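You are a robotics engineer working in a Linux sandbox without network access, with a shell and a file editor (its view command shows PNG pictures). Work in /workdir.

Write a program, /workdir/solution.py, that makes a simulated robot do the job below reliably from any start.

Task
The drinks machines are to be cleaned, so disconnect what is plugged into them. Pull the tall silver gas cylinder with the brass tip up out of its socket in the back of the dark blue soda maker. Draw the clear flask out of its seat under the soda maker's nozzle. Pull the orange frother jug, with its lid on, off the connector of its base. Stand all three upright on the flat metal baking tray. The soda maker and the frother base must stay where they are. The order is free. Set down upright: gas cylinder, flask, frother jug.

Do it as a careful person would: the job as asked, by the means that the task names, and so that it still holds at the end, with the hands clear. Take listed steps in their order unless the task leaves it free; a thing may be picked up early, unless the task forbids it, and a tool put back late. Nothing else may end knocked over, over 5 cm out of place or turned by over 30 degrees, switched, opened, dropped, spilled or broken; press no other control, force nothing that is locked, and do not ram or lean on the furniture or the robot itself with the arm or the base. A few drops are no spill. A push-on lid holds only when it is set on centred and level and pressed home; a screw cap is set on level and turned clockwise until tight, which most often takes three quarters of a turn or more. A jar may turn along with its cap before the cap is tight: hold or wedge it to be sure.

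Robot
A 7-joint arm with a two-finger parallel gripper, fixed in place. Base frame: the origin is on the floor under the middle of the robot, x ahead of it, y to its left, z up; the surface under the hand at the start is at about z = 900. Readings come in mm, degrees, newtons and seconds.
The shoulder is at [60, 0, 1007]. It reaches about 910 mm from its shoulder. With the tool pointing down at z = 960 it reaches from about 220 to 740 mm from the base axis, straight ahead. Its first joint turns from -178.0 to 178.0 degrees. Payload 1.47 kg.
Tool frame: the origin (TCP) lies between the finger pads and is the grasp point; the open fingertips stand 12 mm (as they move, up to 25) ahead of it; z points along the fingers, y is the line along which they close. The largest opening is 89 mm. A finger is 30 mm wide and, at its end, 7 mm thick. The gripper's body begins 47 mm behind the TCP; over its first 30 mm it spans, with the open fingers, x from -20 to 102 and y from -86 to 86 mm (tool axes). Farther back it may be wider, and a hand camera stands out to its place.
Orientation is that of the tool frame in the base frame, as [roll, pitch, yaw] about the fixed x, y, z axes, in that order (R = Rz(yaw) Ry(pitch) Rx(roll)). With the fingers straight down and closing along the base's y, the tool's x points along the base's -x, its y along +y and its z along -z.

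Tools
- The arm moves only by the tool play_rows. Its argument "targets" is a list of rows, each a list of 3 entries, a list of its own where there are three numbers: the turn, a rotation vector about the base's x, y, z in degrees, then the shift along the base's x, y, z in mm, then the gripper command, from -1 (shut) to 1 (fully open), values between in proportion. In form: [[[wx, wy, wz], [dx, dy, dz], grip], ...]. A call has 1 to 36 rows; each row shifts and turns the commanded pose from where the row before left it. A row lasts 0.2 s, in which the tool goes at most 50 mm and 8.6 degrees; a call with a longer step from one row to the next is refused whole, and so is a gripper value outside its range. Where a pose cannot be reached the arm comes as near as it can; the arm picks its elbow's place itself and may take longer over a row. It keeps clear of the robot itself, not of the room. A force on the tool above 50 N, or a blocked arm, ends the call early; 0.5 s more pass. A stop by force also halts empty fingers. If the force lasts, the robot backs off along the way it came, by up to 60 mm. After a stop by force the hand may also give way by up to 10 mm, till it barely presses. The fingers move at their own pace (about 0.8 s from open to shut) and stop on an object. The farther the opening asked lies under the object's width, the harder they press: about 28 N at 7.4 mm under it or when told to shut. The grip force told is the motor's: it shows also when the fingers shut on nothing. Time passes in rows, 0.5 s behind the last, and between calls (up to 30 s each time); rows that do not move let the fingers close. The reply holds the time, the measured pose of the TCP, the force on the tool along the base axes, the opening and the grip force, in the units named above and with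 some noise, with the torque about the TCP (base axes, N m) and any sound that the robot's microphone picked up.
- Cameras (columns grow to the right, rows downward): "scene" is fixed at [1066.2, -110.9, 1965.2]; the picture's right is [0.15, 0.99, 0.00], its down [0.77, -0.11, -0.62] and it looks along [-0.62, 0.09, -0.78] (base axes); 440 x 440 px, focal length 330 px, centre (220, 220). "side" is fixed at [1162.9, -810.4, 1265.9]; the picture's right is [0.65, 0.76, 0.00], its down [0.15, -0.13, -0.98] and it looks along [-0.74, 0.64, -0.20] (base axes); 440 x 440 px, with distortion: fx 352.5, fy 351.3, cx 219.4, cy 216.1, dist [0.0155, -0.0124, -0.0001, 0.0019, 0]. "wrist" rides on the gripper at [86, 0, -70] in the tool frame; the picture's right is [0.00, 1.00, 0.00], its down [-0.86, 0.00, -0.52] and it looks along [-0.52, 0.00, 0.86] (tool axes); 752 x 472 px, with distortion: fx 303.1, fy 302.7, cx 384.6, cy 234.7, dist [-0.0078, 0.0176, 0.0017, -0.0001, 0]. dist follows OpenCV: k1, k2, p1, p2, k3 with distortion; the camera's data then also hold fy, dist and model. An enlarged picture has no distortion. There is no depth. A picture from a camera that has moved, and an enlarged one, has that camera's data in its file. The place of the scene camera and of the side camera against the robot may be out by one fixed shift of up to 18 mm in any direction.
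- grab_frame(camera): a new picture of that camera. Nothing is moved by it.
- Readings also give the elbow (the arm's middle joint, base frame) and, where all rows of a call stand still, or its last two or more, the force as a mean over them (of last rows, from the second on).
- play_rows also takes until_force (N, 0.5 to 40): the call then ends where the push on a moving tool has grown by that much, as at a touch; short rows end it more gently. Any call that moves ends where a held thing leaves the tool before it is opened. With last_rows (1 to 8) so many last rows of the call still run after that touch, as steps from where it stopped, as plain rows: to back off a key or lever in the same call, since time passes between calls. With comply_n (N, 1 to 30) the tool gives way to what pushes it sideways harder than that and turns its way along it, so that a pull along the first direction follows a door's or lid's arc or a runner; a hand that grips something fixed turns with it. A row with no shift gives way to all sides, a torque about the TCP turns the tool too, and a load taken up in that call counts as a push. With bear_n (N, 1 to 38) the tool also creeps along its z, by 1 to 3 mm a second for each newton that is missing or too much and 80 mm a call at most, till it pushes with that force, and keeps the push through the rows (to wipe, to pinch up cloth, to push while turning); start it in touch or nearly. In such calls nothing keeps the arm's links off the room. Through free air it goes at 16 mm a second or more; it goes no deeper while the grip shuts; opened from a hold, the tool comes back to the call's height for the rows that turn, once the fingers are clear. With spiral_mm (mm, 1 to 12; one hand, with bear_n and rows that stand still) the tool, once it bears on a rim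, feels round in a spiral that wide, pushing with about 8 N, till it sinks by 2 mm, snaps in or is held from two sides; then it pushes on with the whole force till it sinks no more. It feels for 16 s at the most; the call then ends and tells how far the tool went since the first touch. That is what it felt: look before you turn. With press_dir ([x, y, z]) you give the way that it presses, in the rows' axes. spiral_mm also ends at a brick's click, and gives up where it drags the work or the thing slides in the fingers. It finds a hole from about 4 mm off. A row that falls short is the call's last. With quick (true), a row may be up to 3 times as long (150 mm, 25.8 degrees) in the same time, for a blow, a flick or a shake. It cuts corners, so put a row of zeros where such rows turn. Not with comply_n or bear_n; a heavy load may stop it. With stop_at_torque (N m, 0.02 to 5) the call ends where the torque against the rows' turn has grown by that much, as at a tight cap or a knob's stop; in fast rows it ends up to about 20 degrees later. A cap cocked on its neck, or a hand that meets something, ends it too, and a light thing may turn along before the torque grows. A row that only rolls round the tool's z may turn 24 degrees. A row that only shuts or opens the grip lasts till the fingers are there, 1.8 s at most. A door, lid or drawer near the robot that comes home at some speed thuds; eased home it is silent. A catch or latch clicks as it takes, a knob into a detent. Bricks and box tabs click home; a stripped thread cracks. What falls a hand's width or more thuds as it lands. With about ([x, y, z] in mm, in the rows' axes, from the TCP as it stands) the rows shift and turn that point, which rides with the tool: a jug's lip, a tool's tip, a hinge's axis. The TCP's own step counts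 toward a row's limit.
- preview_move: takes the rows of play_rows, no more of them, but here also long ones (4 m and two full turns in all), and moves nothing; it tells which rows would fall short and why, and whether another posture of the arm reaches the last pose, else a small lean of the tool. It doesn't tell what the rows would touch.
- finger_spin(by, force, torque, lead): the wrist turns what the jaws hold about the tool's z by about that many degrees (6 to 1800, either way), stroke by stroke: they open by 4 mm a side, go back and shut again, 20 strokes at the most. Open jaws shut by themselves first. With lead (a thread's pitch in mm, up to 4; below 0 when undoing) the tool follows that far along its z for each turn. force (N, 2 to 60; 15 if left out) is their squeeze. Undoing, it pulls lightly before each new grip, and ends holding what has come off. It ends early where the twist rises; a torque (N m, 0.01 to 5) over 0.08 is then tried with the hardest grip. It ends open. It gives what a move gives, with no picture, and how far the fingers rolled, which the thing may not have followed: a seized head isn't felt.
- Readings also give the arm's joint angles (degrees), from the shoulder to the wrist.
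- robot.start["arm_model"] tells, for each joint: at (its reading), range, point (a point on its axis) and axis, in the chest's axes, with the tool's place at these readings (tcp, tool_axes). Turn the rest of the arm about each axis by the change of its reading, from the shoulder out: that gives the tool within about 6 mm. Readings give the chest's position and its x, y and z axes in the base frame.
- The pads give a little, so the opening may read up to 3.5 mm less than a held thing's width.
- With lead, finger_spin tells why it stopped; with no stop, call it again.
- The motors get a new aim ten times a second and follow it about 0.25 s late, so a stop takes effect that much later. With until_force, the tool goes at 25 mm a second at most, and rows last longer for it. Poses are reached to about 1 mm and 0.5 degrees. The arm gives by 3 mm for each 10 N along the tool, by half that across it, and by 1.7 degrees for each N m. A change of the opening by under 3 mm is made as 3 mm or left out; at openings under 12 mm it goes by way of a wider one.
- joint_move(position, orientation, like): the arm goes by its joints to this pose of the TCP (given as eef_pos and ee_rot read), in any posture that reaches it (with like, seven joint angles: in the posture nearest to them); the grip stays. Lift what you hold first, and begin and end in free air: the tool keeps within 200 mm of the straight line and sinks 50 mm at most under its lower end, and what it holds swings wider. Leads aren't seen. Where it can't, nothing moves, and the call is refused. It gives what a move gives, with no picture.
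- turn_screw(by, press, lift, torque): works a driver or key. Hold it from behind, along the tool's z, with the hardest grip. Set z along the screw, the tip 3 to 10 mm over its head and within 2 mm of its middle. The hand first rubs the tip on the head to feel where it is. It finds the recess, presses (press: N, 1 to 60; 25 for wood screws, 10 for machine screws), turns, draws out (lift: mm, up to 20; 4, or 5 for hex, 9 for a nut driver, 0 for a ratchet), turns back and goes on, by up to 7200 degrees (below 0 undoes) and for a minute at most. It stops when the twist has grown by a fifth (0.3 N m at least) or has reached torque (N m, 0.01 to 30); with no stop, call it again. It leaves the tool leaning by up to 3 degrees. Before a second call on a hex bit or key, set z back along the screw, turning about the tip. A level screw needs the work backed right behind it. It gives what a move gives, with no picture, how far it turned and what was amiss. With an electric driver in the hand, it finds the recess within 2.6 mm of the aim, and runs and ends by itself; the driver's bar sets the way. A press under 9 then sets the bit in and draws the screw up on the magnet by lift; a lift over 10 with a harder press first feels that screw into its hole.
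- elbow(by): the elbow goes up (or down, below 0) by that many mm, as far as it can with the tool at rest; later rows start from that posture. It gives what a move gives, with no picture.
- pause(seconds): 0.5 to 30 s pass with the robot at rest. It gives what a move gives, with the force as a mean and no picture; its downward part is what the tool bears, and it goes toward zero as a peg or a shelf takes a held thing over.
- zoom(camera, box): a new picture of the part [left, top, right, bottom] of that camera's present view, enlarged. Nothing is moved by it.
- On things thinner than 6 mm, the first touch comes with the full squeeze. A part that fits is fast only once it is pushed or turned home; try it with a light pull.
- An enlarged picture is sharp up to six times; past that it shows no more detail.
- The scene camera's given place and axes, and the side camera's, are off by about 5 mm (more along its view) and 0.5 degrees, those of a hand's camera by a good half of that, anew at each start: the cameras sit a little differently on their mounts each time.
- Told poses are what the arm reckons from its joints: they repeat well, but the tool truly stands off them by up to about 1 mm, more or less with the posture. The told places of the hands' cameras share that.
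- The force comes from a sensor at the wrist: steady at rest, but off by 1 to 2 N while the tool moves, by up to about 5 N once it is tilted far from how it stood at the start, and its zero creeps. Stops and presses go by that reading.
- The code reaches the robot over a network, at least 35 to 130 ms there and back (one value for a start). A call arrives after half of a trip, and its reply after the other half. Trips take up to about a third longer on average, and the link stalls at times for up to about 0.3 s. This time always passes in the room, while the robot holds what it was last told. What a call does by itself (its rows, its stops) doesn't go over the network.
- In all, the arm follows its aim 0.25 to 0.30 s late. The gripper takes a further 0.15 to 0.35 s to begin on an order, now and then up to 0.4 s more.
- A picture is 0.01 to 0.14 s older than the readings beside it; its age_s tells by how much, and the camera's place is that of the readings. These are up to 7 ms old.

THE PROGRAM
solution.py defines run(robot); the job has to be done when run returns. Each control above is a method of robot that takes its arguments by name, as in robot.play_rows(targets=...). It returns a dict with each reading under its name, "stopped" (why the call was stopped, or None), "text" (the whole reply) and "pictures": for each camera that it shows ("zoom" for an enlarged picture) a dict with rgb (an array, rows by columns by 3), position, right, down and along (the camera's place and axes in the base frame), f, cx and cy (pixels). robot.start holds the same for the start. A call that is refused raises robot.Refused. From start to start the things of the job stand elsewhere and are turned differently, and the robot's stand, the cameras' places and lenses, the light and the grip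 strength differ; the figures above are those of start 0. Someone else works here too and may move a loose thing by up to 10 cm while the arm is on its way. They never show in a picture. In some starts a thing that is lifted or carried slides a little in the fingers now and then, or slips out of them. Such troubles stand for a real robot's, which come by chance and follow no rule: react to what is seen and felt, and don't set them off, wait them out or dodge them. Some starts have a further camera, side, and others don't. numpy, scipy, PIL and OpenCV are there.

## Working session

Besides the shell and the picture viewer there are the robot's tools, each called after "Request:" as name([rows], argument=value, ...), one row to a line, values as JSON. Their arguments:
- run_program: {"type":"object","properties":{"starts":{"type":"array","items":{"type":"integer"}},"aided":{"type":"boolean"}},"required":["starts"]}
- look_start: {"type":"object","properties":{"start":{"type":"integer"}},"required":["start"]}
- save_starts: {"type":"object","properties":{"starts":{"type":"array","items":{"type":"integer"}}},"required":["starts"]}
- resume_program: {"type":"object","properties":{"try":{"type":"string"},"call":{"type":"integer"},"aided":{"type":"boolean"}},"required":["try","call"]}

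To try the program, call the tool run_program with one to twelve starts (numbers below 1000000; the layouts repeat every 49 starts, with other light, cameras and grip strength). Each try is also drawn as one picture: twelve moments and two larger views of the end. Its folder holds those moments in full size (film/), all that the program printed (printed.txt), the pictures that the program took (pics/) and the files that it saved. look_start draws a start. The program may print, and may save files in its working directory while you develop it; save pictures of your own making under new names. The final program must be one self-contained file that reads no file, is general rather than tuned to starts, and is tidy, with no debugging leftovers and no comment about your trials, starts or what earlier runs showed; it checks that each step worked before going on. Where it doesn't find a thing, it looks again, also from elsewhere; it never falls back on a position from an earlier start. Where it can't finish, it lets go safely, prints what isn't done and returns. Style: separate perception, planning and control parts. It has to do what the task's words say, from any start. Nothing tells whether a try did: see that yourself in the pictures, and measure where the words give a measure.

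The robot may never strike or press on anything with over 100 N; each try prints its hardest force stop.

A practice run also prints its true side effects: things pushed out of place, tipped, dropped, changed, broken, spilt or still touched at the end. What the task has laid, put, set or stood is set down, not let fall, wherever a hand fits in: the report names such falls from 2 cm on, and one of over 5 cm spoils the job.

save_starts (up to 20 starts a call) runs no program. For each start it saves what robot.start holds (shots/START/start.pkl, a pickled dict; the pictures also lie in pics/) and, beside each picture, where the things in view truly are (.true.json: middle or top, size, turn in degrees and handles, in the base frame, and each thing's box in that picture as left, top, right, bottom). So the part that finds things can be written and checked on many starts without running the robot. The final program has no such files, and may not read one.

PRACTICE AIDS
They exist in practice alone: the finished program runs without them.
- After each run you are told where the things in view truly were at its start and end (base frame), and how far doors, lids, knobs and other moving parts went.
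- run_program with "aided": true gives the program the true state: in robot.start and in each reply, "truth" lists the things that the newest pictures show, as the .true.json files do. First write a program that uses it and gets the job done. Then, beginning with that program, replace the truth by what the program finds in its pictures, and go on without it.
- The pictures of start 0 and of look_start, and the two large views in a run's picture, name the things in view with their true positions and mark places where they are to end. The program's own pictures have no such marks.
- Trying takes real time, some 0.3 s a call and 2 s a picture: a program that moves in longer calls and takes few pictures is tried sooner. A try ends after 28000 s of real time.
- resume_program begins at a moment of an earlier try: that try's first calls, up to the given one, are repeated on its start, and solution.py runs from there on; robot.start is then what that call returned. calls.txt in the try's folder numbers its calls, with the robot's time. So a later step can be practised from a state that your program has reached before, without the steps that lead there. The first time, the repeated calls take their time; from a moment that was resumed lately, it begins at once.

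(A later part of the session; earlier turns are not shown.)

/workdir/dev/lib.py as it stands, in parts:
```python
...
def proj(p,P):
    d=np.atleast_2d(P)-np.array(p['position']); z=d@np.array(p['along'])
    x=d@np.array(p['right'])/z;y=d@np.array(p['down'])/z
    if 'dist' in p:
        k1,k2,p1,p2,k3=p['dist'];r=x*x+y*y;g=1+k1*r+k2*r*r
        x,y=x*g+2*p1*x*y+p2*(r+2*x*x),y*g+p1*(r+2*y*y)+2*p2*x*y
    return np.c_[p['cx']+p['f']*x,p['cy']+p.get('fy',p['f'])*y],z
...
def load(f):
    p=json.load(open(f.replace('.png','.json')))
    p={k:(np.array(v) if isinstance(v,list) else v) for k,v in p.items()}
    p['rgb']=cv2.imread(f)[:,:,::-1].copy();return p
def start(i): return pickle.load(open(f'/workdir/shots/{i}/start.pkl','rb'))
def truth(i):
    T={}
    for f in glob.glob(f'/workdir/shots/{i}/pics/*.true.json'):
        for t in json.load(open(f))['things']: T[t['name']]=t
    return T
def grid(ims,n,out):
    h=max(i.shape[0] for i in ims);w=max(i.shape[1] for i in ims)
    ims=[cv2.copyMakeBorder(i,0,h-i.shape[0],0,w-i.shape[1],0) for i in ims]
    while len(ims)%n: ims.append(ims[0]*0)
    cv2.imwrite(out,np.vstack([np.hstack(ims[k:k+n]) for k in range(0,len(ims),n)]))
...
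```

```bash
mkdir -p /workdir/dev/src; cd /workdir/dev/src; cat > a_head.py <<'E'
import numpy as np
import cv2
from scipy.spatial.transform import Rotation

TABLE = 900.0
UP = np.array([0.0, 0.0, 1.0])


def heading(deg):
    """Level unit vector at an angle from the base's x."""
    return np.array([np.cos(np.radians(deg)), np.sin(np.radians(deg)), 0.0])


def turn(vector_deg):
    return Rotation.from_rotvec(vector_deg, degrees=True).as_matrix()


def turn_between(a, b):
    """Rotation vector (degrees, base axes) that takes orientation a to b."""
    return Rotation.from_matrix(b @ np.swapaxes(a, -1, -2)).as_rotvec(degrees=True)


def tool_axes(azimuth, pitch, camera_up=True):
    """Fingers along `azimuth`, dipped by `pitch`, closing along a level line."""
    z = np.cos(np.radians(pitch)) * heading(azimuth) - np.sin(np.radians(pitch)) * UP
    y = heading(azimuth + (-90 if camera_up else 90))
    return np.column_stack([np.cross(y, z), y, z])
E
cat > c_plan.py <<'E'
# =============================================================================
# Planning
# =============================================================================

# Capsules (link, one end, other end, radius) of the arm standing straight up, from the shoulder.
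ARM_CAPSULES = [
    (0, (0, 0, -240), (0, 0, -70), 52), (1, (0, 0, 0), (0, 80, 0), 51),
    (2, (0, 85, 0), (0, 85, 105), 49), (2, (0, 45, 108), (0, 0, 110), 49),
    (2, (0, 0, 165), (0, 0, 165), 48), (3, (15, 0, 215), (15, 0, 215), 50),
    (3, (45, 10, 285), (52, -25, 293), 51), (4, (52, -72, 293), (-25, -72, 390), 49),
    (4, (-25, -35, 392), (-25, 0, 395), 51), (5, (-25, 0, 445), (-25, 0, 495), 45),
    (5, (-25, -40, 535), (-25, -65, 635), 46), (6, (-25, 10, 635), (-25, -20, 635), 48),
    (6, (-65, 0, 632), (-105, 0, 625), 50), (6, (-60, 0, 675), (-101, 0, 675), 45),
    (6, (-101, 0, 715), (-101, 0, 715), 43)]


def prism(x, y, yaw, half_x, half_y, radius, foot, top):
    """An upright box with rounded corners; with no half sizes, a round post."""
    return np.array([x, y, np.radians(yaw), half_x, half_y, radius, foot, top], float)


ROBOT_STAND = [prism(25, 42, 0, 155, 180, 0, 0, 750), prism(-100, 170, 0, 0, 0, 36, 0, 1520),
               prism(-100, 168, 0, 85, 100, 0, 1490, 1610), prism(-1350, 0, 0, 1000, 2000, 0, 0, 2500)]


def prism_distance(points, prisms):
    """Signed distance of points (..., 3) to each prism: (..., len(prisms))."""
    x, y, yaw, half_x, half_y, radius, foot, top = np.asarray(prisms, np.float32).T
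    points = points.astype(np.float32)
    dx, dy, z = points[..., 0, None] - x, points[..., 1, None] - y, points[..., 2, None]
    u = np.abs(dx * np.cos(yaw) + dy * np.sin(yaw)) - half_x
    v = np.abs(dy * np.cos(yaw) - dx * np.sin(yaw)) - half_y
    return corner_distance(corner_distance(u, v) - radius, np.maximum(z - top, foot - z))


def corner_distance(a, b):
    return np.sqrt(np.maximum(a, 0) ** 2 + np.maximum(b, 0) ** 2) + np.minimum(np.maximum(a, b), 0)


def hand_spheres(opening):
    """Rows of (x, y, z, radius) in the tool frame."""
    half = opening / 2
    joint = np.sqrt(55 ** 2 - (half - 9) ** 2) - 91
    spheres = [(0, 0, -128, 48), (0, 0, -66, 22), (93, 0, -81, 22), (60, 0, -105, 14), (-42, 0, -100, 27)]
    for s in (-1, 1):
        spheres += [(0, s * 30, -66, 23), (0, s * 22, -97, 34),
                    (0, s * (half + 22), joint + 4, 16), (0, s * (half + 25), joint - 18, 17)]
        spheres += [(x, s * (half + 3), joint + z, 8) for x in (-8, 8) for z in (54, 40)]
        spheres += [(x, s * (half + 8), joint + 25, 9) for x in (-7, 7)]
    return np.array(spheres, float)


class Arm:
    """Kinematics for batches of postures (rows of seven joint angles in degrees)."""

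    def __init__(self, start):
        model = start["arm_model"]
        chest, rot, shift = np.array(start["chest position"]), np.eye(3), np.zeros(3)
        points, axes = [], []
        for point, axis, angle in zip(model["point"], model["axis"], model["at"]):
            points.append(rot @ point + shift)
            axes.append(rot @ axis / np.linalg.norm(axis))
            undo = turn(-angle * axes[-1])
            rot, shift = undo @ rot, undo @ (shift - points[-1]) + points[-1]
        self.points, self.axes = np.array(points) + chest, np.array(axes)
        self.tcp = rot @ model["tcp"] + shift + chest
        self.tcp_axes = Rotation.from_matrix(rot @ np.array(model["tool_axes"]).T).as_matrix()
        self.low, self.high = (np.array(model["range"]) + [6, -6]).T
        self.skew = np.array([np.cross(np.eye(3), a) for a in self.axes])
        self.skew2 = self.skew @ self.skew
        links, spheres = [], []
        for link, a, b, radius in ARM_CAPSULES:
            for centre in np.linspace(a, b, int(np.ceil(np.linalg.norm(np.subtract(a, b)) / 45)) + 1):
                links.append(link)
                spheres.append([*(centre + self.points[0]), radius])
        self.sphere_links, self.spheres = np.array(links), np.array(spheres)

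    def links(self, q):
        """Turn and shift of every link from where it lies in the upright posture."""
        angle = np.radians(np.atleast_2d(q))[:, :, None, None]
        local = np.eye(3) + np.sin(angle) * self.skew + (1 - np.cos(angle)) * self.skew2
        offset = self.points[..., None] - local @ self.points[..., None]
        rot, shift = np.empty((len(local), 8, 3, 3)), np.zeros((len(local), 8, 3, 1))
        rot[:, 0] = np.eye(3)
        for j in range(7):
            shift[:, j + 1] = shift[:, j] + rot[:, j] @ offset[:, j]
            rot[:, j + 1] = rot[:, j] @ local[:, j]
        return rot, shift[..., 0]

    def tool(self, q, links=None):
        rot, shift = links or self.links(q)
        return rot[:, 7] @ self.tcp + shift[:, 7], rot[:, 7] @ self.tcp_axes

    def _joint_axes(self, links):
        return (links[0][:, :7] @ self.axes[..., None])[..., 0]

    def solve(self, seeds, pos, rot, steps=30):
        """Postures near the seeds that reach the pose(s), and which of them do."""
        q, lever = np.array(seeds, float).reshape(-1, 7), 300.0
        for step in range(steps + 1):
            links = self.links(q)
            at, axes = self.tool(q, links)
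            error = np.hstack([pos - at, np.radians(turn_between(axes, rot)) * lever])
            miss = np.linalg.norm(error, axis=1)
            if step == steps or miss.max() < 0.05:
                return q, miss < 0.5
            spin = self._joint_axes(links)
            pivot = (links[0][:, :7] @ self.points[..., None])[..., 0] + links[1][:, :7]
            jac = np.concatenate([np.cross(spin, at[:, None] - pivot), spin * lever], axis=2)
            damping = (25 + 4 * miss)[:, None, None] * np.eye(6)
            move = np.degrees(jac @ np.linalg.solve(jac.transpose(0, 2, 1) @ jac + damping, error[..., None]))[..., 0]
            move *= np.minimum(1, 30 / (np.abs(move).max(axis=1, keepdims=True) + 1e-9))
            q = np.clip(q + move, self.low, self.high)

    def tilt(self, q, up):
        """Degrees by which the tool's direction `up` leans from the vertical."""
        return np.degrees(np.arccos(np.clip((self.tool(q)[1] @ up)[:, 2], -1, 1)))

    def level(self, q, up, steps=4):
        """The nearest postures in which the tool's direction `up` is vertical."""
        q = np.array(q, float).reshape(-1, 7)
        for _ in range(steps):
            links = self.links(q)
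            now = self.tool(q, links)[1] @ up
            jac = np.cross(self._joint_axes(links), now[:, None])
            gram = jac.transpose(0, 2, 1) @ jac + 1e-3 * np.eye(3)
            q = np.clip(q + np.degrees(jac @ np.linalg.solve(gram, (UP - now)[..., None]))[..., 0], self.low, self.high)
        return q


class Space:
    """Clearance of the arm, the hand and what it holds from a set of obstacles and from itself."""

    def __init__(self, arm, prisms, opening, load=None):
        self.arm, self.prisms = arm, np.array(list(prisms) + ROBOT_STAND)
        carried = hand_spheres(opening) if load is None else np.vstack([hand_spheres(opening), load])
        self.centres = np.vstack([arm.spheres[:, :3], carried[:, :3] @ arm.tcp_axes.T + arm.tcp])
        self.radii = np.r_[arm.spheres[:, 3], carried[:, 3]]
        self.links = np.r_[arm.sphere_links, np.full(len(carried), 7)]
        self.moving = self.links >= 2
        apart = self.links[:, None] - self.links[None, :]
        self.pairs = np.nonzero((apart >= 4) | ((self.links[:, None] == 7) & (self.links[None, :] == 4)))

    def clearance(self, q):
        rot, shift = self.arm.links(q)
        centres = np.empty((len(rot), len(self.links), 3), np.float32)
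        for link in range(8):
            mine = self.links == link
            centres[:, mine] = self.centres[mine] @ rot[:, link].transpose(0, 2, 1) + shift[:, link, None]
        room = prism_distance(centres[:, self.moving], self.prisms).min(axis=2) - self.radii[self.moving]
        a, b = self.pairs
        own = np.linalg.norm(centres[:, a] - centres[:, b], axis=2) - self.radii[a] - self.radii[b]
        return np.minimum(room.min(axis=1), own.min(axis=1))


class Router:
    """Finds joint paths through a Space (two trees grown toward each other), keeping `up` vertical if given."""

    WEIGHT = np.array([1.0, 1.0, 0.7, 0.8, 0.45, 0.45, 0.25])
    MAX_TILT = 3.0

    def __init__(self, space, margin, rng, up=None):
        self.arm, self.space, self.margin, self.rng, self.up = space.arm, space, margin, rng, up

    def length(self, a, b):
        return np.linalg.norm((np.asarray(a) - b) * self.WEIGHT, axis=-1)

    def _line(self, a, b):
        return np.linspace(a, b, int(self.length(a, b) / 1.5) + 2)[1:]

    def _walk(self, a, b):
        """Postures from a toward b as far as the way is free, and whether they arrive."""
        q = self._line(a, b)
        good = np.ones(len(q), bool)
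        if self.up is not None:
            q = self.arm.level(q, self.up)
            good = (self.arm.tilt(q, self.up) < 1.0) & (self.length(q, np.vstack([a, q[:-1]])) < 4.0)
        for i in range(0, len(q), 24):
            good[i:i + 24] &= self.space.clearance(q[i:i + 24]) >= self.margin
            if not good[i:i + 24].all():
                return q[:np.argmin(good)], False
        return q, True

    def _search(self, start, goals, tries):
        trees = [([start], [None]), (list(goals), [None] * len(goals))]

        def grow(tree, target, reach):
            nodes, parents = tree
            gaps = self.length(nodes, target)
            near = int(np.argmin(gaps))
            aim = nodes[near] + (target - nodes[near]) * min(1, reach / (gaps[near] + 1e-9))
            steps, arrived = self._walk(nodes[near], aim)
            for q in steps[(len(steps) - 1) % 6::6]:
                nodes.append(q)
                parents.append(near)
                near = len(nodes) - 1
            return near, arrived, len(steps)

        def branch(tree, node):
            return [] if node is None else branch(tree, tree[1][node]) + [tree[0][node]]

        for attempt in range(tries):
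            side = attempt % 2
            if attempt < 2 * len(goals) and side == 0:
                end, arrived, _ = grow(trees[0], goals[attempt // 2], np.inf)
                if arrived:
                    return branch(trees[0], end)
                continue
            target = self.rng.uniform(self.arm.low, self.arm.high)
            if self.rng.random() < 0.7:
                mix = self.rng.random()
                target = mix * start + (1 - mix) * goals[self.rng.integers(len(goals))] + self.rng.normal(0, 35, 7)
                target = np.clip(target, self.arm.low, self.arm.high)
            new, _, count = grow(trees[side], target, 50.0)
            if count:
                met, arrived, _ = grow(trees[1 - side], trees[side][0][new], np.inf)
                if arrived:
                    ends = (met, new) if side else (new, met)
                    return branch(trees[0], ends[0]) + branch(trees[1], ends[1])[::-1]
        return None

    def _shorten(self, path):
        path = np.array(path)
        for _ in range(60):
            i, j = np.sort(self.rng.integers(len(path), size=2))
            old = self.length(path[i:j], path[i + 1:j + 1]).sum()
            if old > 1.03 * self.length(path[i], path[j]) + 1:
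                steps, arrived = self._walk(path[i], path[j])
                if arrived and self.length(steps, np.vstack([path[i], steps[:-1]])).sum() < old:
                    path = np.vstack([path[:i + 1], steps[(len(steps) - 1) % 3::3], path[j + 1:]])
        return path

    def _straight(self, a, b):
        q = self._line(a, b)
        if self.up is not None and self.arm.tilt(q, self.up).max() > self.MAX_TILT:
            return False
        pos = self.arm.tool(q)[0]
        sag = min(pos[0, 2], pos[-1, 2]) - pos[:, 2].min()
        swing = np.linalg.norm(pos - np.linspace(pos[0], pos[-1], len(pos)), axis=1).max()
        return sag < 30 and swing < 120 and self.space.clearance(q).min() >= self.margin - 3

    def route(self, start, goals, tries=1500):
        """Few waypoints, joined by straight joint moves, from start to one of the goals; None if not found."""
        path = self._search(np.array(start, float), goals, tries)
        if path is None:
            return None
        path, stops, at = self._shorten(path), [], 0
        while at < len(path) - 1:
            at = next((j for j in range(len(path) - 1, at + 1, -1) if self._straight(path[at], path[j])), at + 1)
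            stops.append(path[at])
        return stops
E
cat > ../build.py <<'E'
import sys
parts=sys.argv[1:]
open('/workdir/solution.py','w').write('\n\n'.join(open(f'/workdir/dev/src/{p}.py').read() for p in parts))
E
cat > x_dev.py <<'E'
import json,time
def truth_world(T,skip=()):
    f=np.array(T['soda flask0']['centre']);c=np.array(T['gas cylinder0']['centre'])
    yaw=np.degrees(np.arctan2(*(f-c)[1::-1]));u=heading(yaw)
    def sm(du,hx,hy,r,z0,z1): p=f+u*du; return prism(p[0],p[1],yaw,hx,hy,r,z0,z1)
    px,py=T['lever citrus press']['centre'][:2]
    ox,oy=px-485,py+120
    W=dict(table=prism(1300+ox,0,0,1010,2000,0,0,900),base=sm(-54,109,62,0,900,924),column=sm(-68,16,42,0,900,1250),head=sm(-3,46,42,0,1160,1232),hhandle=sm(58,18,30,0,1184,1196),
      cyl=sm(-123,0,0,30,900,1175),cyl2=sm(-123,0,0,20,900,1225),socket=sm(-123,0,0,38,900,965),flask=sm(0,0,0,40,900,1085),flask2=sm(0,0,0,22,900,1135),
      press=prism(px-5,py,0,85,55,0,900,1325),lever=prism(px-55,py+50,0,18,0,16,1240,1545),pbase=prism(px,py,0,115,75,0,900,920),
      spinner=prism(820+ox,275+oy,0,0,0,125,900,1080),gjug=prism(690+ox,490+oy,0,0,0,55,900,1060),strip=prism(335+ox,900+oy,0,30,485,0,900,1015),
      egg=prism(520+ox,790+oy,0,0,0,110,900,1080),jug=prism(510+ox,500+oy,0,0,0,50,900,1072),jh=prism(510+ox,575+oy,0,0,10,8,950,1040),glasses=prism(680+ox,-120+oy,0,0,50,38,900,995))
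    return {k:v for k,v in W.items() if k not in skip},f,c,yaw
class Dev:
    def __init__(s,robot):
        s.r=robot;s.o=robot.start;s.arm=Arm(robot.start);s.rng=np.random.default_rng(0);s.T={};s.see()
        for n in ['soda flask','gas cylinder']: s.T[n+'0']=s.T[n]
    def see(s):
        for t in s.o.get('truth',[]): s.T[t['name']]=t
    def call(s,name,**k):
        s.o=getattr(s.r,name)(**k);s.see()
        if name not in('zoom','grab_frame'):
            o=s.o;print(name,o['clock'],o['eef_pos'],o['ee_rot'],'F',o['ft_force'],'T',o['torque'],'w',o['gripper_width'],o['gripper_force'],'q',o['joint angles'],o['stopped'] or '', [l for l in o['text'].split('\n') if 'sound' in l.lower() or 'heard' in l.lower()] or '')
            s.q=np.array(o['joint angles']);s.pos=np.array(o['eef_pos']);s.rot=Rotation.from_euler('xyz',o['ee_rot'],degrees=True).as_matrix();s.w=o['gripper_width']
        return s.o
    def cands(s,pos,rot,space,n=150):
        q0=np.array(s.o.get('joint angles',getattr(s,'q',None)))
        q,ok=s.arm.solve(np.vstack([q0,s.rng.uniform(s.arm.low,s.arm.high,(n,7))]),pos,rot,40)
        q=q[ok]
        if not len(q): return q,q
        return q,space.clearance(q)
    def goto(s,pos,rot,W,load=None,up=None,margin=20,pref=None):
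        if not hasattr(s,'q'): s.q=np.array(s.o['joint angles']);s.w=s.o['gripper_width']
        sp=Space(s.arm,W.values(),s.w,load)
        q,c=s.cands(np.array(pos,float),rot,sp)
        if not len(q) or c.max()<8: print('UNREACHABLE',pos,c.max() if len(q) else None);return False
        margin=min(margin,c.max()-3,sp.clearance(s.q)[0]-1)
        R=Router(sp,margin,s.rng,up)
        lim=np.minimum(q-s.arm.low,s.arm.high-q).min(1)
        sc=np.minimum(c,50)+np.minimum(lim,20)-0.1*R.length(q,s.q)-1000*(c<margin)
        q=q[np.argsort(-sc)[:3]]
        t=time.time();path=R.route(s.q,list(q))
        print('plan',round(time.time()-t,2),'margin',round(float(margin),1),None if path is None else len(path))
        if path is None: return False
        for w in path:
            p,r=s.arm.tool(w)
            print('   want',w.round(1))
            s.call('joint_move',position=p[0].tolist(),orientation=Rotation.from_matrix(r[0]).as_euler('xyz',degrees=True).tolist(),like=w.tolist())
        return True
    def line(s,d,grip,step=15,w=(0,0,0),still=0,**k):
        d=np.array(d,float);w=np.array(w,float);n=max(1,int(np.ceil(max(np.linalg.norm(d)/step,np.linalg.norm(w)/4))))
        return s.call('play_rows',targets=[[(w/n).tolist(),(d/n).tolist(),grip]]*n+[[[0,0,0],[0,0,0],grip]]*still,**k)
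    def zoom(s,cam,P,half):
        p=s.r.start['pictures'][cam] if cam!='wrist' else s.call('grab_frame',camera='wrist')['pictures']['wrist']
        d=np.array(P)-p['position']; z=d@p['along'];uv=np.array([p['cx']+p['f']*(d@p['right'])/z, p['cy']+p['f']*(d@p['down'])/z]);r=half*p['f']/z
        h,w=p['rgb'].shape[:2]
        try: s.call('zoom',camera=cam,box=[int(max(0,uv[0]-r)),int(max(0,uv[1]-r)),int(min(w,uv[0]+r)),int(min(h,uv[1]+r))])
        except s.r.Refused as e: print(e)
CAM=np.array([86,0,-70.]);CAM_AXES=np.array([[0,1,0],[-0.856,0,-0.517],[-0.517,0,0.856]]).T
def look_pose(eye,target,flip=False):
    a=np.array(target,float)-eye;a/=np.linalg.norm(a);r=np.cross(a,UP);r/=np.linalg.norm(r)
    if flip:r=-r
    R=Rotation.from_matrix(np.column_stack([r,np.cross(a,r),a])@CAM_AXES.T).as_matrix()
    return eye-R@CAM,R
E
cat > x_1.py <<'E'
def run(robot):
    d=Dev(robot);W,f,c,yaw=truth_world(d.T)
    mid=f+heading(yaw)*-54
    j=np.array([*W['jug'][:2],1000])
    for eye,tg,zs in [(mid+heading(yaw+90)*-330+[0,0,150],[*mid[:2],1170],[([*mid[:2],1170],130),([*mid[:2],960],130)]),
                   (mid+heading(yaw)*150+[0,0,500],[*mid[:2],1200],[([*mid[:2],1230],130)]),
                   (mid+heading(yaw)*400+[0,0,150],[*mid[:2],1170],[([*f[:2],1170],100),([*f[:2],960],100)]),
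                   (j+[-280,0,130],j,[(j+[0,20,0],110)]),(j+[-40,20,300],j,[(j+[0,20,30],110)])]:
        for flip in (False,True):
            p,R=look_pose(np.array(eye,float),tg,flip)
            if d.goto(p,R,W):
                for P,h in zs: d.zoom('wrist',P,h)
                break
E
cd /workdir; python3 dev/build.py a_head c_plan x_dev x_1; python3 - <<'E'
import sys,time; sys.path.insert(0,'/workdir/dev')
import lib, solution as S, numpy as np
s=lib.start(4);arm=S.Arm(s);print(arm.tool(s['joint angles']),s['eef_pos'],len(arm.spheres))
T=lib.truth(4);T['soda flask0']=T['soda flask'];T['gas cylinder0']=T['gas cylinder']
W,f,c,yaw=S.truth_world(T);sp=S.Space(arm,W.values(),89);print(sp.clearance(s['joint angles']),len(sp.pairs[0]))
q=np.random.uniform(arm.low,arm.high,(150,7))
t=time.time();sp.clearance(q[:24]);print(time.time()-t)
t=time.time();q,ok=arm.solve(q,np.array([500,300,1250]),S.tool_axes(0,90),40);print(time.time()-t,ok.sum())
for i in range(30):
    if i==23: continue
    s=lib.start(i);T=lib.truth(i);T['soda flask0']=T['soda flask'];T['gas cylinder0']=T['gas cylinder']
    W,f,c,yaw=S.truth_world(T);sp=S.Space(arm,W.values(),89);print(i,sp.clearance(s['joint angles']),end=' ')
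E
```

```text
(array([[ 284.11, -147.97, 1307.82]]), array([[[-1.,  0., -0.],
        [ 0.,  1., -0.],
        [ 0., -0., -1.]]])) [283.9, -148.3, 1307.8] 39
[64.61] 823
0.0015804767608642578
0.028288602828979492 0
0 [33.09] 1 [14.16] 2 [70.96] 3 [44.86] 4 [64.61] 5 [39.49] 6 [98.02] 7 [-3.6] 8 [21.95] 9 [102.2] 10 [62.83] 11 [43.53] 12 [22.07] 13 [30.22] 14 [-2.35] 15 [6.06] 16 [62.38] 17 [-11.07] 18 [60.73] 19 [23.62] 20 [28.01] 21 [-8.47] 22 [68.96] 24 [65.49] 25 [7.75] 26 [99.27] 27 [5.14] 28 [11.12] 29 [-6.63] 
```

Request:
run_program(starts=[26], aided=true)

```text
start 26: the program ran to its end; ended at 10 s after 7 calls; force stops 0; side effects: none; picture: runs/005_start26/film.png
truly, at the start (base frame, mm): gas cylinder middle [394.0, 298.0, 1073.0], turned 10.0 degrees; baking tray middle [520.0, -408.0, 909.0], turned -90.0 degrees; soda flask middle [415.0, 177.0, 1028.0], turned 10.0 degrees; frother jug middle [510.0, 522.0, 987.0], turned 90.0 degrees; soda maker middle [406.0, 230.0, 1075.0], turned 10.0 degrees; milk frother base middle [527.0, 500.0, 915.0], turned 90.0 degrees; citrus press ram middle [500.0, -120.0, 1209.0], slid to -0.0 (shut 0.0, open 85.0); lever citrus press middle [485.0, -120.0, 1095.0], turned 90.0 degrees; citrus press lever middle [422.0, -71.0, 1428.0], turned to -0.0 degrees (shut 0.0, open 105.0)
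truly, at the end (base frame, mm): gas cylinder middle [394.0, 298.0, 1073.0], turned 10.0 degrees; baking tray middle [520.0, -408.0, 909.0], turned -90.0 degrees; soda flask middle [415.0, 177.0, 1028.0], turned 10.0 degrees; frother jug middle [510.0, 522.0, 987.0], turned 90.0 degrees; soda maker middle [406.0, 230.0, 1075.0], turned 10.0 degrees; milk frother base middle [527.0, 500.0, 915.0], turned 90.0 degrees; milk frother base plug middle [377.0, 610.0, 962.0], turned 90.0 degrees; frother lid middle [510.0, 500.0, 1057.0], turned 90.0 degrees; egg boiler lid middle [520.0, 770.0, 1004.0], turned 90.0 degrees; soda maker head middle [415.0, 180.0, 1197.0], slid to 0.4 (shut 0.0, open 30.0); egg boiler middle [528.0, 770.0, 926.0], turned 90.0 degrees; gas key middle [415.0, 177.0, 1228.0], slid to -0.0 (shut 0.0, open 3.0); water jug middle [671.0, 483.0, 970.0], turned 80.0 degrees; egg boiler plug middle [377.0, 890.0, 962.0], turned 90.0 degrees; egg water measure middle [695.0, 640.0, 938.0], turned 90.0 degrees
truly, parts that move: citrus press ram slides from 0 (shut) to 85 (open) mm: -0 at the start, -0 to -0 on the way, -0 at the end; citrus press lever turns from 0 (shut) to 105 (open) degrees: -0 at the start, -0 to -0 on the way, -0 at the end; gas key slides from 0 (shut) to 3 (open) mm: -0 at the start, -0 to -0 on the way, -0 at the end; soda maker head slides from 0 (shut) to 30 (open) mm: 0.4 at the start, 0.4 to 0.4 on the way, 0.4 at the end
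UNREACHABLE [ 182.54600522  191.4639753  1138.05576251] -32.29035186767578
UNREACHABLE [ 184.33332536  191.77417136 1212.88484177] -13.785797119140625
UNREACHABLE [ 429.81254996   91.65149787 1417.50974145] -47.820170402526855
UNREACHABLE [ 418.17263763  158.71956413 1448.6396108 ] None
UNREACHABLE [ 456.44783987  -61.81850592 1138.49475417] -75.51604461669922
UNREACHABLE [ 456.19190412  -60.34382848 1213.33085281] -72.32365417480469
plan 0.2 margin 17.5 5
   want [ -6.8 -26.5  -3.7  90.8 -26.9 121.8 129.2]
joint_move 2.1 [264.0, -158.8, 1279.4] [-168.1, -19.7, -154.3] F [0.0, 0.4, -0.4] T [-0.07, 0.01, 0.01] w 88.7 0.1 q [-9.1, -26.5, -2.4, 90.8, -26.4, 121.5, 128.3]  
   want [ 19.7 -23.2  11.8  93.5 -32.3 129.7 120.9]
joint_move 3.6 [291.3, 13.0, 1271.0] [-173.0, -37.4, -110.1] F [-0.4, -0.1, 0.2] T [0.02, -0.04, 0.03] w 88.7 0.1 q [17.6, -23.3, 13.1, 93.4, -32.0, 129.4, 120.1]  
   want [ 45.8 -12.7  27.5  97.9 -47.3 130.4 107. ]
joint_move 5.8 [274.7, 182.8, 1252.2] [168.7, -59.7, -49.7] F [-0.4, 0.3, -0.1] T [-0.03, -0.03, 0.03] w 88.7 0.0 q [45.4, -12.7, 27.6, 97.9, -47.3, 130.4, 106.7]  
   want [ 55.8   2.5  34.  102.4 -67.9 119.9  92.7]
joint_move 7.1 [300.0, 334.0, 1204.2] [120.0, -64.7, 26.6] F [-0.2, 0.3, -0.1] T [0.0, -0.01, -0.03] w 88.7 0.0 q [52.4, 2.9, 37.5, 102.0, -67.9, 120.3, 92.7]  
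   want [  41.    32.4   58.2  116.2 -111.8  116.3  130.4]
joint_move 9.6 [308.9, 499.7, 1052.7] [-0.4, -83.8, -179.8] F [-0.6, 0.6, 0.7] T [0.02, 0.11, -0.09] w 88.7 0.1 q [42.9, 31.0, 55.8, 115.9, -110.2, 114.9, 130.9]  
UNREACHABLE [ 450.6567564   529.6716218  1191.24201795] None
UNREACHABLE [ 516.8738805   496.56305975 1202.2782053 ] None
```

```bash
cd /workdir; ls runs/005_start26/pics; python3 - <<'E'
import sys; sys.path.insert(0,'/workdir/dev')
from lib import *
f=sorted(glob.glob('/workdir/runs/005_start26/pics/*.png'))
grid([cv2.imread(x) for x in f[-2:]],2,'/workdir/dev/m1.png')
print(open(f[-1].replace('png','json')).read())
E
```

```text
000_scene.json
000_scene.png
000_side.json
000_side.png
000_wrist.json
000_wrist.png
007_wrist.json
007_wrist.png
008_zoom.json
008_zoom.png
{"position": [230.5, 500.4, 1131.0], "right": [-0.0037, -1.0, -0.0025], "down": [-0.4223, 0.0038, -0.9064], "along": [0.9064, -0.0023, -0.4223], "f": 660.1, "cx": 420.8, "cy": 235.6, "age_s": 0.026}
```

View /workdir/dev/m1.png

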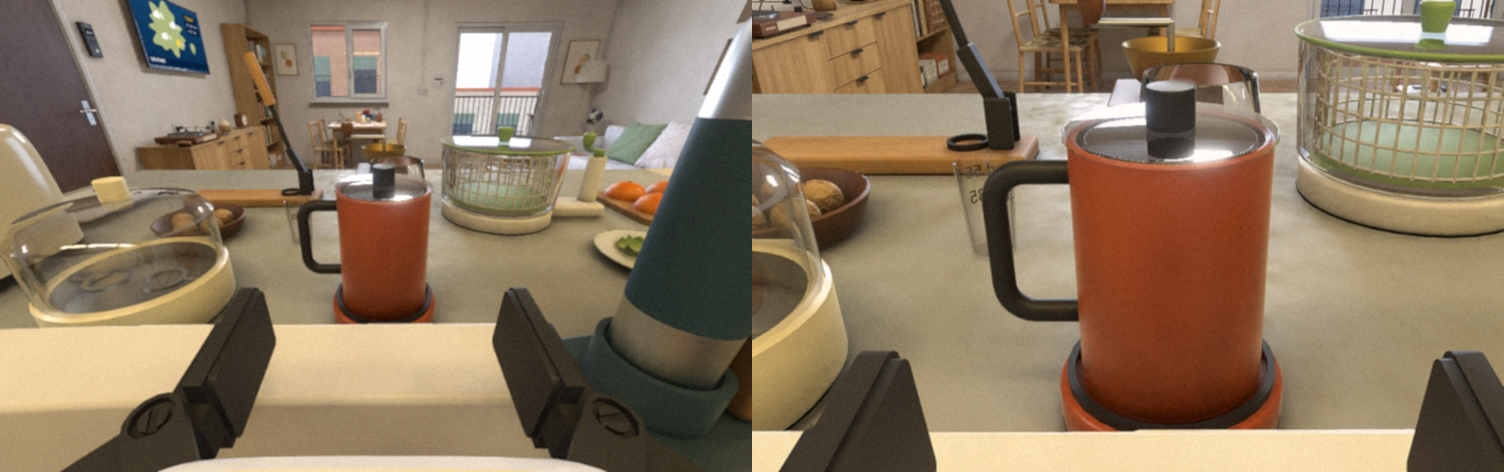

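```bash
cd /workdir; cat >> dev/lib.py <<'E'
def ortho(p,origin,ax,ay,ext,sc=4,step=10):
    """rectify picture onto the plane origin + a*ax + b*ay, with a grid"""
    a0,a1,b0,b1=ext
    A,B=np.meshgrid(np.arange(a0,a1,1/sc),np.arange(b1,b0,-1/sc))
    P=np.array(origin)+A.reshape(-1,1)*np.array(ax)+B.reshape(-1,1)*np.array(ay)
    uv,_=proj(p,P);uv=(uv-0.5).reshape(A.shape+(2,)).astype(np.float32)
    im=cv2.remap(np.ascontiguousarray(p['rgb'][:,:,::-1]),uv[...,0],uv[...,1],cv2.INTER_CUBIC)
    ov=im.copy()
    for a in range(int(np.ceil(a0/step))*step,int(a1),step):
        x=int((a-a0)*sc);cv2.line(ov,(x,0),(x,im.shape[0]),(0,255,255) if a%50==0 else (255,255,255),1)
    for b in range(int(np.ceil(b0/step))*step,int(b1),step):
        y=int((b1-b)*sc);cv2.line(ov,(0,y),(im.shape[1],y),(0,255,255) if b%50==0 else (255,255,255),1)
    im=cv2.addWeighted(im,0.7,ov,0.3,0)
    for a in range(int(np.ceil(a0/50))*50,int(a1),50): cv2.putText(im,str(a),(int((a-a0)*sc)+2,12),0,0.45,(0,255,255),1)
    for b in range(int(np.ceil(b0/50))*50,int(b1),50): cv2.putText(im,str(b),(2,int((b1-b)*sc)-2),0,0.45,(0,255,255),1)
    return im
E
python3 - <<'E'
import sys; sys.path.insert(0,'/workdir/dev')
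from lib import *
p=load('/workdir/runs/005_start26/pics/008_zoom.png')
cv2.imwrite('/workdir/dev/m1.png',ortho(p,[510,500,0],[0,1,0],[0,0,1],(-70,110,890,1090),5))
E
```

```text
(no output)
```

View /workdir/dev/m1.png

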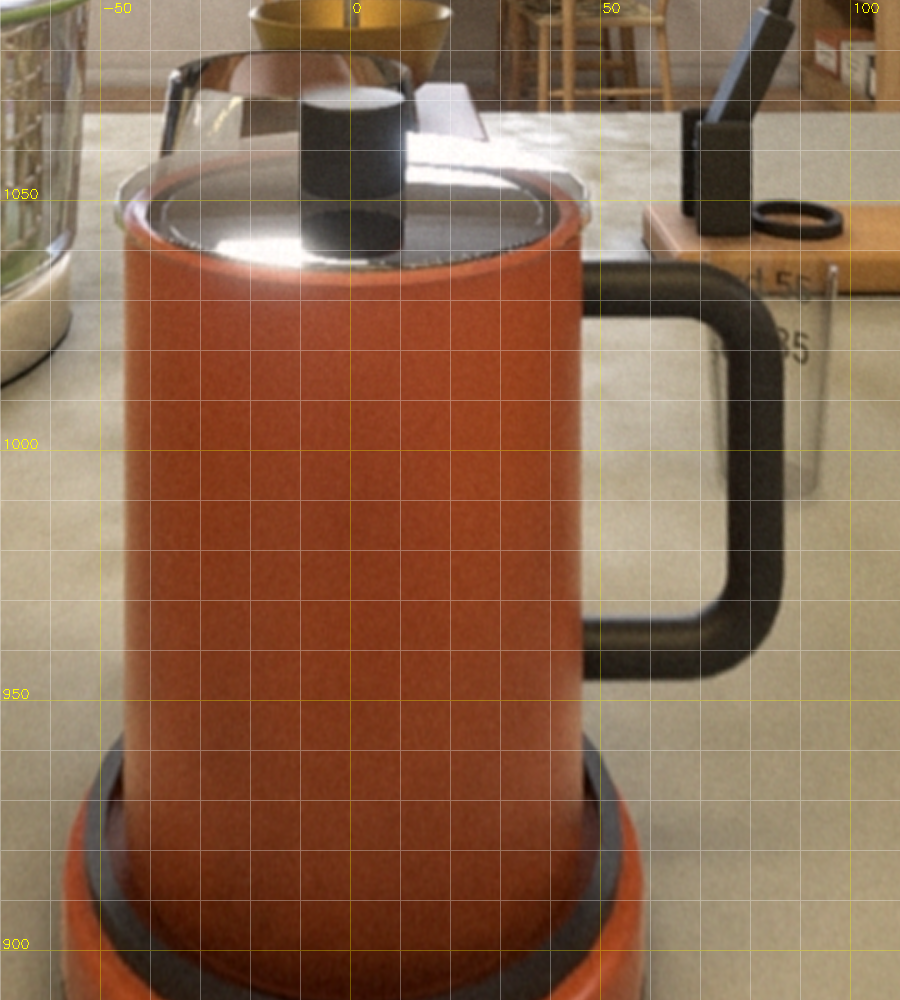

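```bash
cd /workdir; cat > dev/src/x_1.py <<'E'
def run(robot):
    d=Dev(robot);W,f,c,yaw=truth_world(d.T)
    mid=f+heading(yaw)*-45
    px,py=d.T['lever citrus press']['centre'][:2]
    for cam in ['side','scene']:
        d.zoom(cam,[*mid[:2],1170],140);d.zoom(cam,[*mid[:2],980],140)
        d.zoom(cam,[px,py,1380],200);d.zoom(cam,[px,py,1080],220)
E
python3 dev/build.py a_head c_plan x_dev x_1
```

```text
(no output)
```

Request:
run_program(starts=[7,1], aided=true)

```text
start 7: the program ran to its end; ended at 1 s after 8 calls; force stops 0; side effects: none; picture: runs/006_start7/film.png
truly, at the start (base frame, mm): gas cylinder middle [331.0, 331.0, 1073.0], turned -4.0 degrees; baking tray middle [470.0, -408.0, 909.0], turned -90.0 degrees; soda flask middle [322.0, 208.0, 1028.0], turned -4.0 degrees; frother jug middle [460.0, 522.0, 987.0], turned 90.0 degrees; soda maker middle [326.0, 262.0, 1075.0], turned -4.0 degrees; milk frother base middle [477.0, 500.0, 915.0], turned 90.0 degrees; citrus press ram middle [450.0, -120.0, 1209.0], slid to -0.0 (shut 0.0, open 85.0); lever citrus press middle [435.0, -120.0, 1095.0], turned 90.0 degrees; citrus press lever middle [372.0, -71.0, 1428.0], turned to -0.0 degrees (shut 0.0, open 105.0); gas key middle [322.0, 208.0, 1228.0], slid to -0.0 (shut 0.0, open 3.0); soda maker head middle [322.0, 211.0, 1197.0], slid to 0.4 (shut 0.0, open 30.0)
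truly, at the end (base frame, mm): gas cylinder middle [331.0, 331.0, 1073.0], turned -4.0 degrees; baking tray middle [470.0, -408.0, 909.0], turned -90.0 degrees; soda flask middle [322.0, 208.0, 1028.0], turned -4.0 degrees; frother jug middle [460.0, 522.0, 987.0], turned 90.0 degrees; soda maker middle [326.0, 262.0, 1075.0], turned -4.0 degrees; milk frother base middle [477.0, 500.0, 915.0], turned 90.0 degrees; citrus press ram middle [450.0, -120.0, 1209.0], slid to -0.0 (shut 0.0, open 85.0); lever citrus press middle [435.0, -120.0, 1095.0], turned 90.0 degrees; citrus press lever middle [372.0, -71.0, 1428.0], turned to -0.0 degrees (shut 0.0, open 105.0); gas key middle [322.0, 208.0, 1228.0], slid to -0.0 (shut 0.0, open 3.0); soda maker head middle [322.0, 211.0, 1197.0], slid to 0.4 (shut 0.0, open 30.0)
truly, parts that move: citrus press ram slides from 0 (shut) to 85 (open) mm: -0 at the start, -0 to -0 on the way, -0 at the end; citrus press lever turns from 0 (shut) to 105 (open) degrees: -0 at the start, -0 to -0 on the way, -0 at the end; gas key slides from 0 (shut) to 3 (open) mm: -0 at the start, -0 to -0 on the way, -0 at the end; soda maker head slides from 0 (shut) to 30 (open) mm: 0.4 at the start, 0.4 to 0.4 on the way, 0.4 at the end

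start 1: the program ran to its end; ended at 0 s after 8 calls; force stops 0; side effects: none; picture: runs/006_start1/film.png
truly, at the start (base frame, mm): gas cylinder middle [381.0, 232.0, 1073.0], turned -12.0 degrees; baking tray middle [520.0, -458.0, 909.0], turned -90.0 degrees; soda flask middle [355.0, 112.0, 1028.0], turned -12.0 degrees; frother jug middle [510.0, 472.0, 987.0], turned 90.0 degrees; soda maker middle [366.0, 165.0, 1075.0], turned -12.0 degrees; milk frother base middle [527.0, 450.0, 915.0], turned 90.0 degrees; gas key middle [355.0, 112.0, 1228.0], slid to -0.0 (shut 0.0, open 3.0); soda maker head middle [356.0, 115.0, 1197.0], slid to 0.4 (shut 0.0, open 30.0); citrus press lever middle [422.0, -121.0, 1428.0], turned to -0.0 degrees (shut 0.0, open 105.0); citrus press ram middle [500.0, -170.0, 1209.0], slid to -0.0 (shut 0.0, open 85.0); lever citrus press middle [485.0, -170.0, 1095.0], turned 90.0 degrees; frother lid middle [510.0, 450.0, 1057.0], turned 90.0 degrees
truly, at the end (base frame, mm): gas cylinder middle [381.0, 232.0, 1073.0], turned -12.0 degrees; baking tray middle [520.0, -458.0, 909.0], turned -90.0 degrees; soda flask middle [355.0, 112.0, 1028.0], turned -12.0 degrees; frother jug middle [510.0, 472.0, 987.0], turned 90.0 degrees; soda maker middle [366.0, 165.0, 1075.0], turned -12.0 degrees; milk frother base middle [527.0, 450.0, 915.0], turned 90.0 degrees; gas key middle [355.0, 112.0, 1228.0], slid to -0.0 (shut 0.0, open 3.0); soda maker head middle [356.0, 115.0, 1197.0], slid to 0.4 (shut 0.0, open 30.0); citrus press lever middle [422.0, -121.0, 1428.0], turned to -0.0 degrees (shut 0.0, open 105.0); citrus press ram middle [500.0, -170.0, 1209.0], slid to -0.0 (shut 0.0, open 85.0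); lever citrus press middle [485.0, -170.0, 1095.0], turned 90.0 degrees; frother lid middle [510.0, 450.0, 1057.0], turned 90.0 degrees
truly, parts that move: gas key slides from 0 (shut) to 3 (open) mm: -0 at the start, -0 to -0 on the way, -0 at the end; soda maker head slides from 0 (shut) to 30 (open) mm: 0.4 at the start, 0.4 to 0.4 on the way, 0.4 at the end; citrus press lever turns from 0 (shut) to 105 (open) degrees: -0 at the start, -0 to -0 on the way, -0 at the end; citrus press ram slides from 0 (shut) to 85 (open) mm: -0 at the start, -0 to -0 on the way, -0 at the end
```

```bash
cd /workdir; python3 - <<'E'
import sys; sys.path.insert(0,'/workdir/dev')
from lib import *
u=np.array([np.sin(np.radians(-4.2)),-np.cos(np.radians(4.2)),0]);v=np.array([-u[1],u[0],0])
L=lambda s,k:load(f'/workdir/runs/006_start{s}/pics/00{k}_zoom.png')
a=ortho(L(7,1),[322,208,0],u,[0,0,1],(-170,100,1070,1270),3.3)
b=ortho(L(7,2),[322,208,0],u,[0,0,1],(-170,100,880,1080),3.3)
u=np.array([355-381,112-232,0.]);u/=np.linalg.norm(u);v=np.array([-u[1],u[0],0])
c=ortho(L(1,1),[381,232,0],v,[0,0,1],(-100,100,1070,1270),3.3)
d=ortho(L(1,2),[381,232,0],v,[0,0,1],(-100,100,880,1080),3.3)
cv2.imwrite('/workdir/dev/m1.png',np.vstack([np.hstack([a,c]),np.hstack([b,d])]))
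print(L(7,1)['position'],L(1,1)['position'])
E
```

```text
[1650.5  162.4 1611.5] [ 802.8  904.9 1283.1]
```

View /workdir/dev/m1.png

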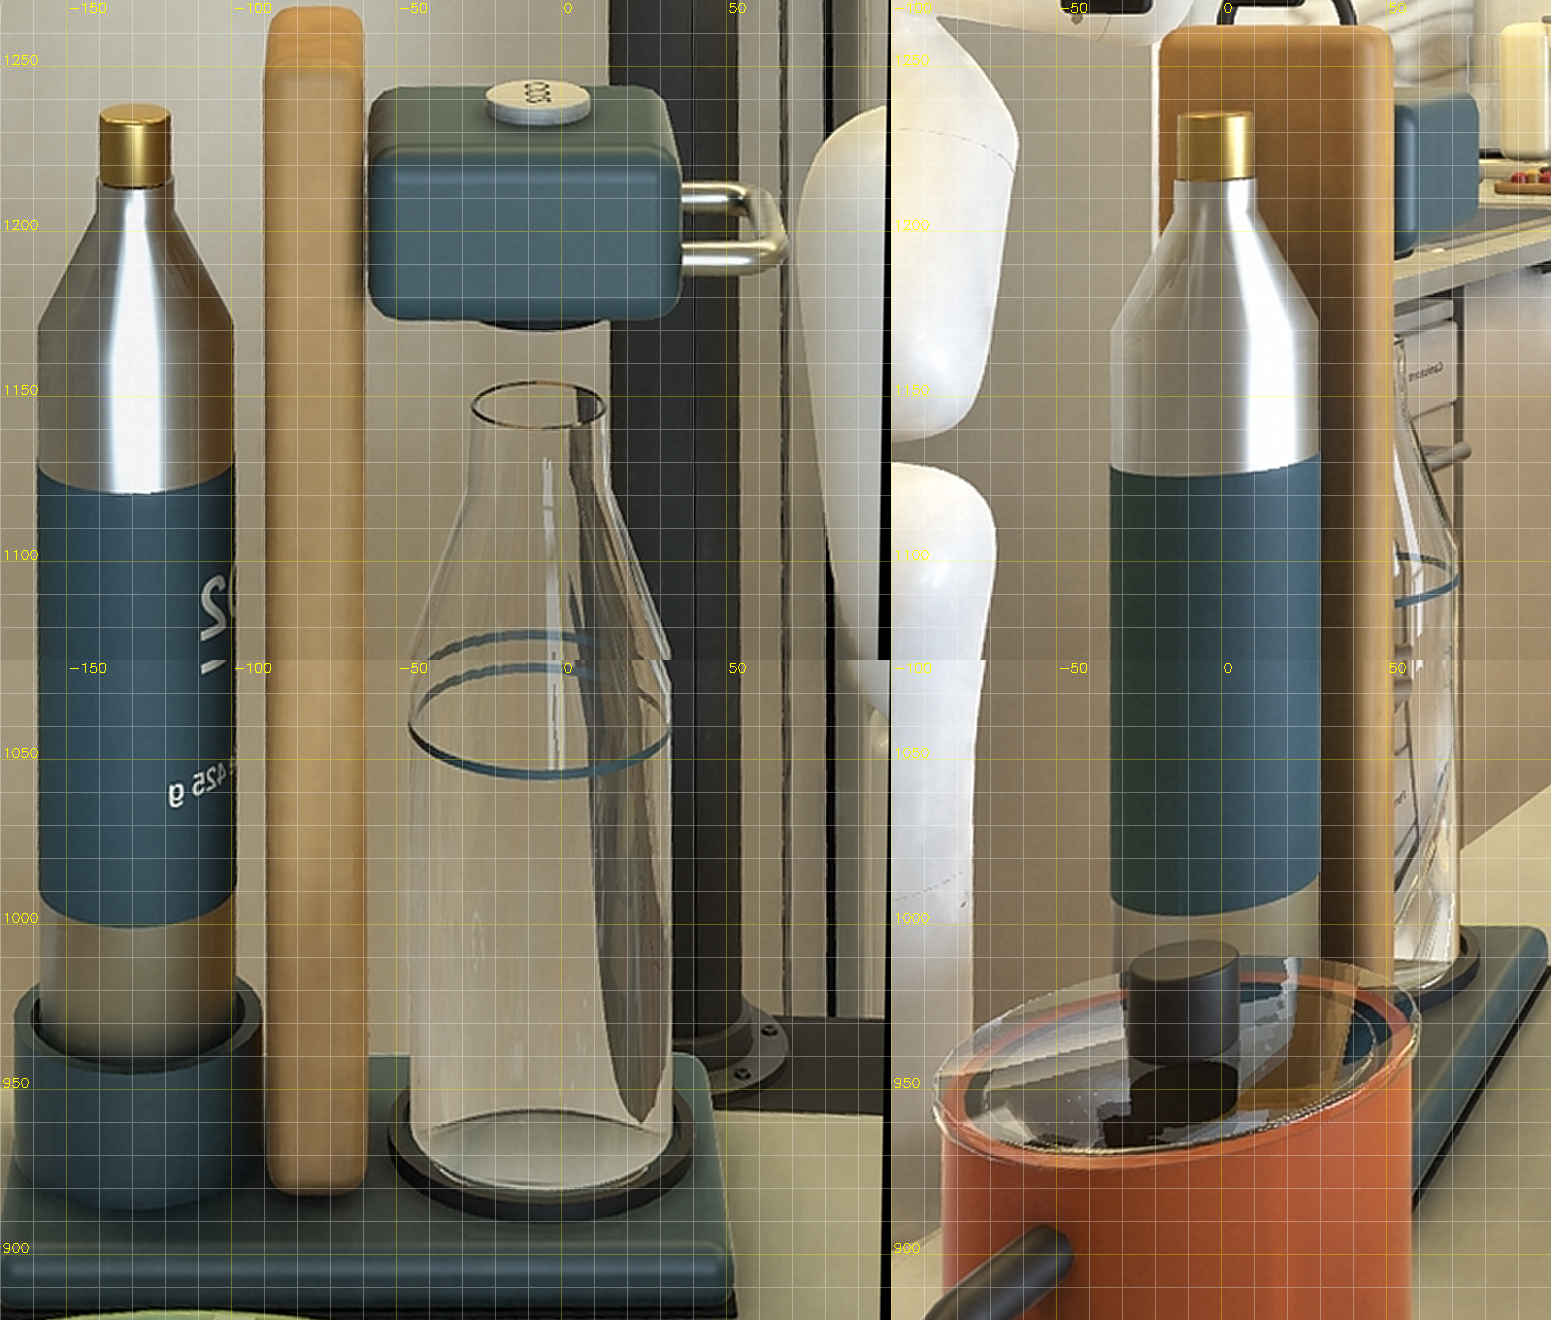

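```bash
cd /workdir; cat > dev/src/x_1.py <<'E'
def run(robot):
    d=Dev(robot);W,f,c,yaw=truth_world(d.T)
    log=[]
    def shot():
        d.zoom('side',d.pos+[0,0,70],115);log.append([d.pos.tolist(),d.rot.tolist(),d.w])
    d.goto([380,100,1200],tool_axes(0,90),W);shot()
    for g in [0.4,0,-0.6]:
        d.line([0,0,0],g,still=2);shot();d.call('grab_frame',camera='wrist')
    d.goto([380,100,1200],tool_axes(90,90),W);shot()
    json.dump(log,open('log.json','w'))
E
python3 dev/build.py a_head c_plan x_dev x_1; python3 - <<'E'
import sys; sys.path.insert(0,'/workdir/dev')
from lib import *
L=lambda s,k:load(f'/workdir/runs/006_start{s}/pics/00{k}_zoom.png')
a=ortho(L(7,3),[435,-120,0],[0,1,0],[0,0,1],(-100,100,1200,1570),2.2)
b=ortho(L(7,4),[435,-120,0],[0,1,0],[0,0,1],(-100,100,870,1240),2.2)
c=ortho(L(1,3),[485,-170,0],[1,0,0],[0,0,1],(-130,130,1200,1570),2.2)
d=ortho(L(1,4),[485,-170,0],[1,0,0],[0,0,1],(-130,130,870,1240),2.2)
cv2.imwrite('/workdir/dev/m1.png',np.hstack([a,b,c,d]))
E
```

```text
(no output)
```

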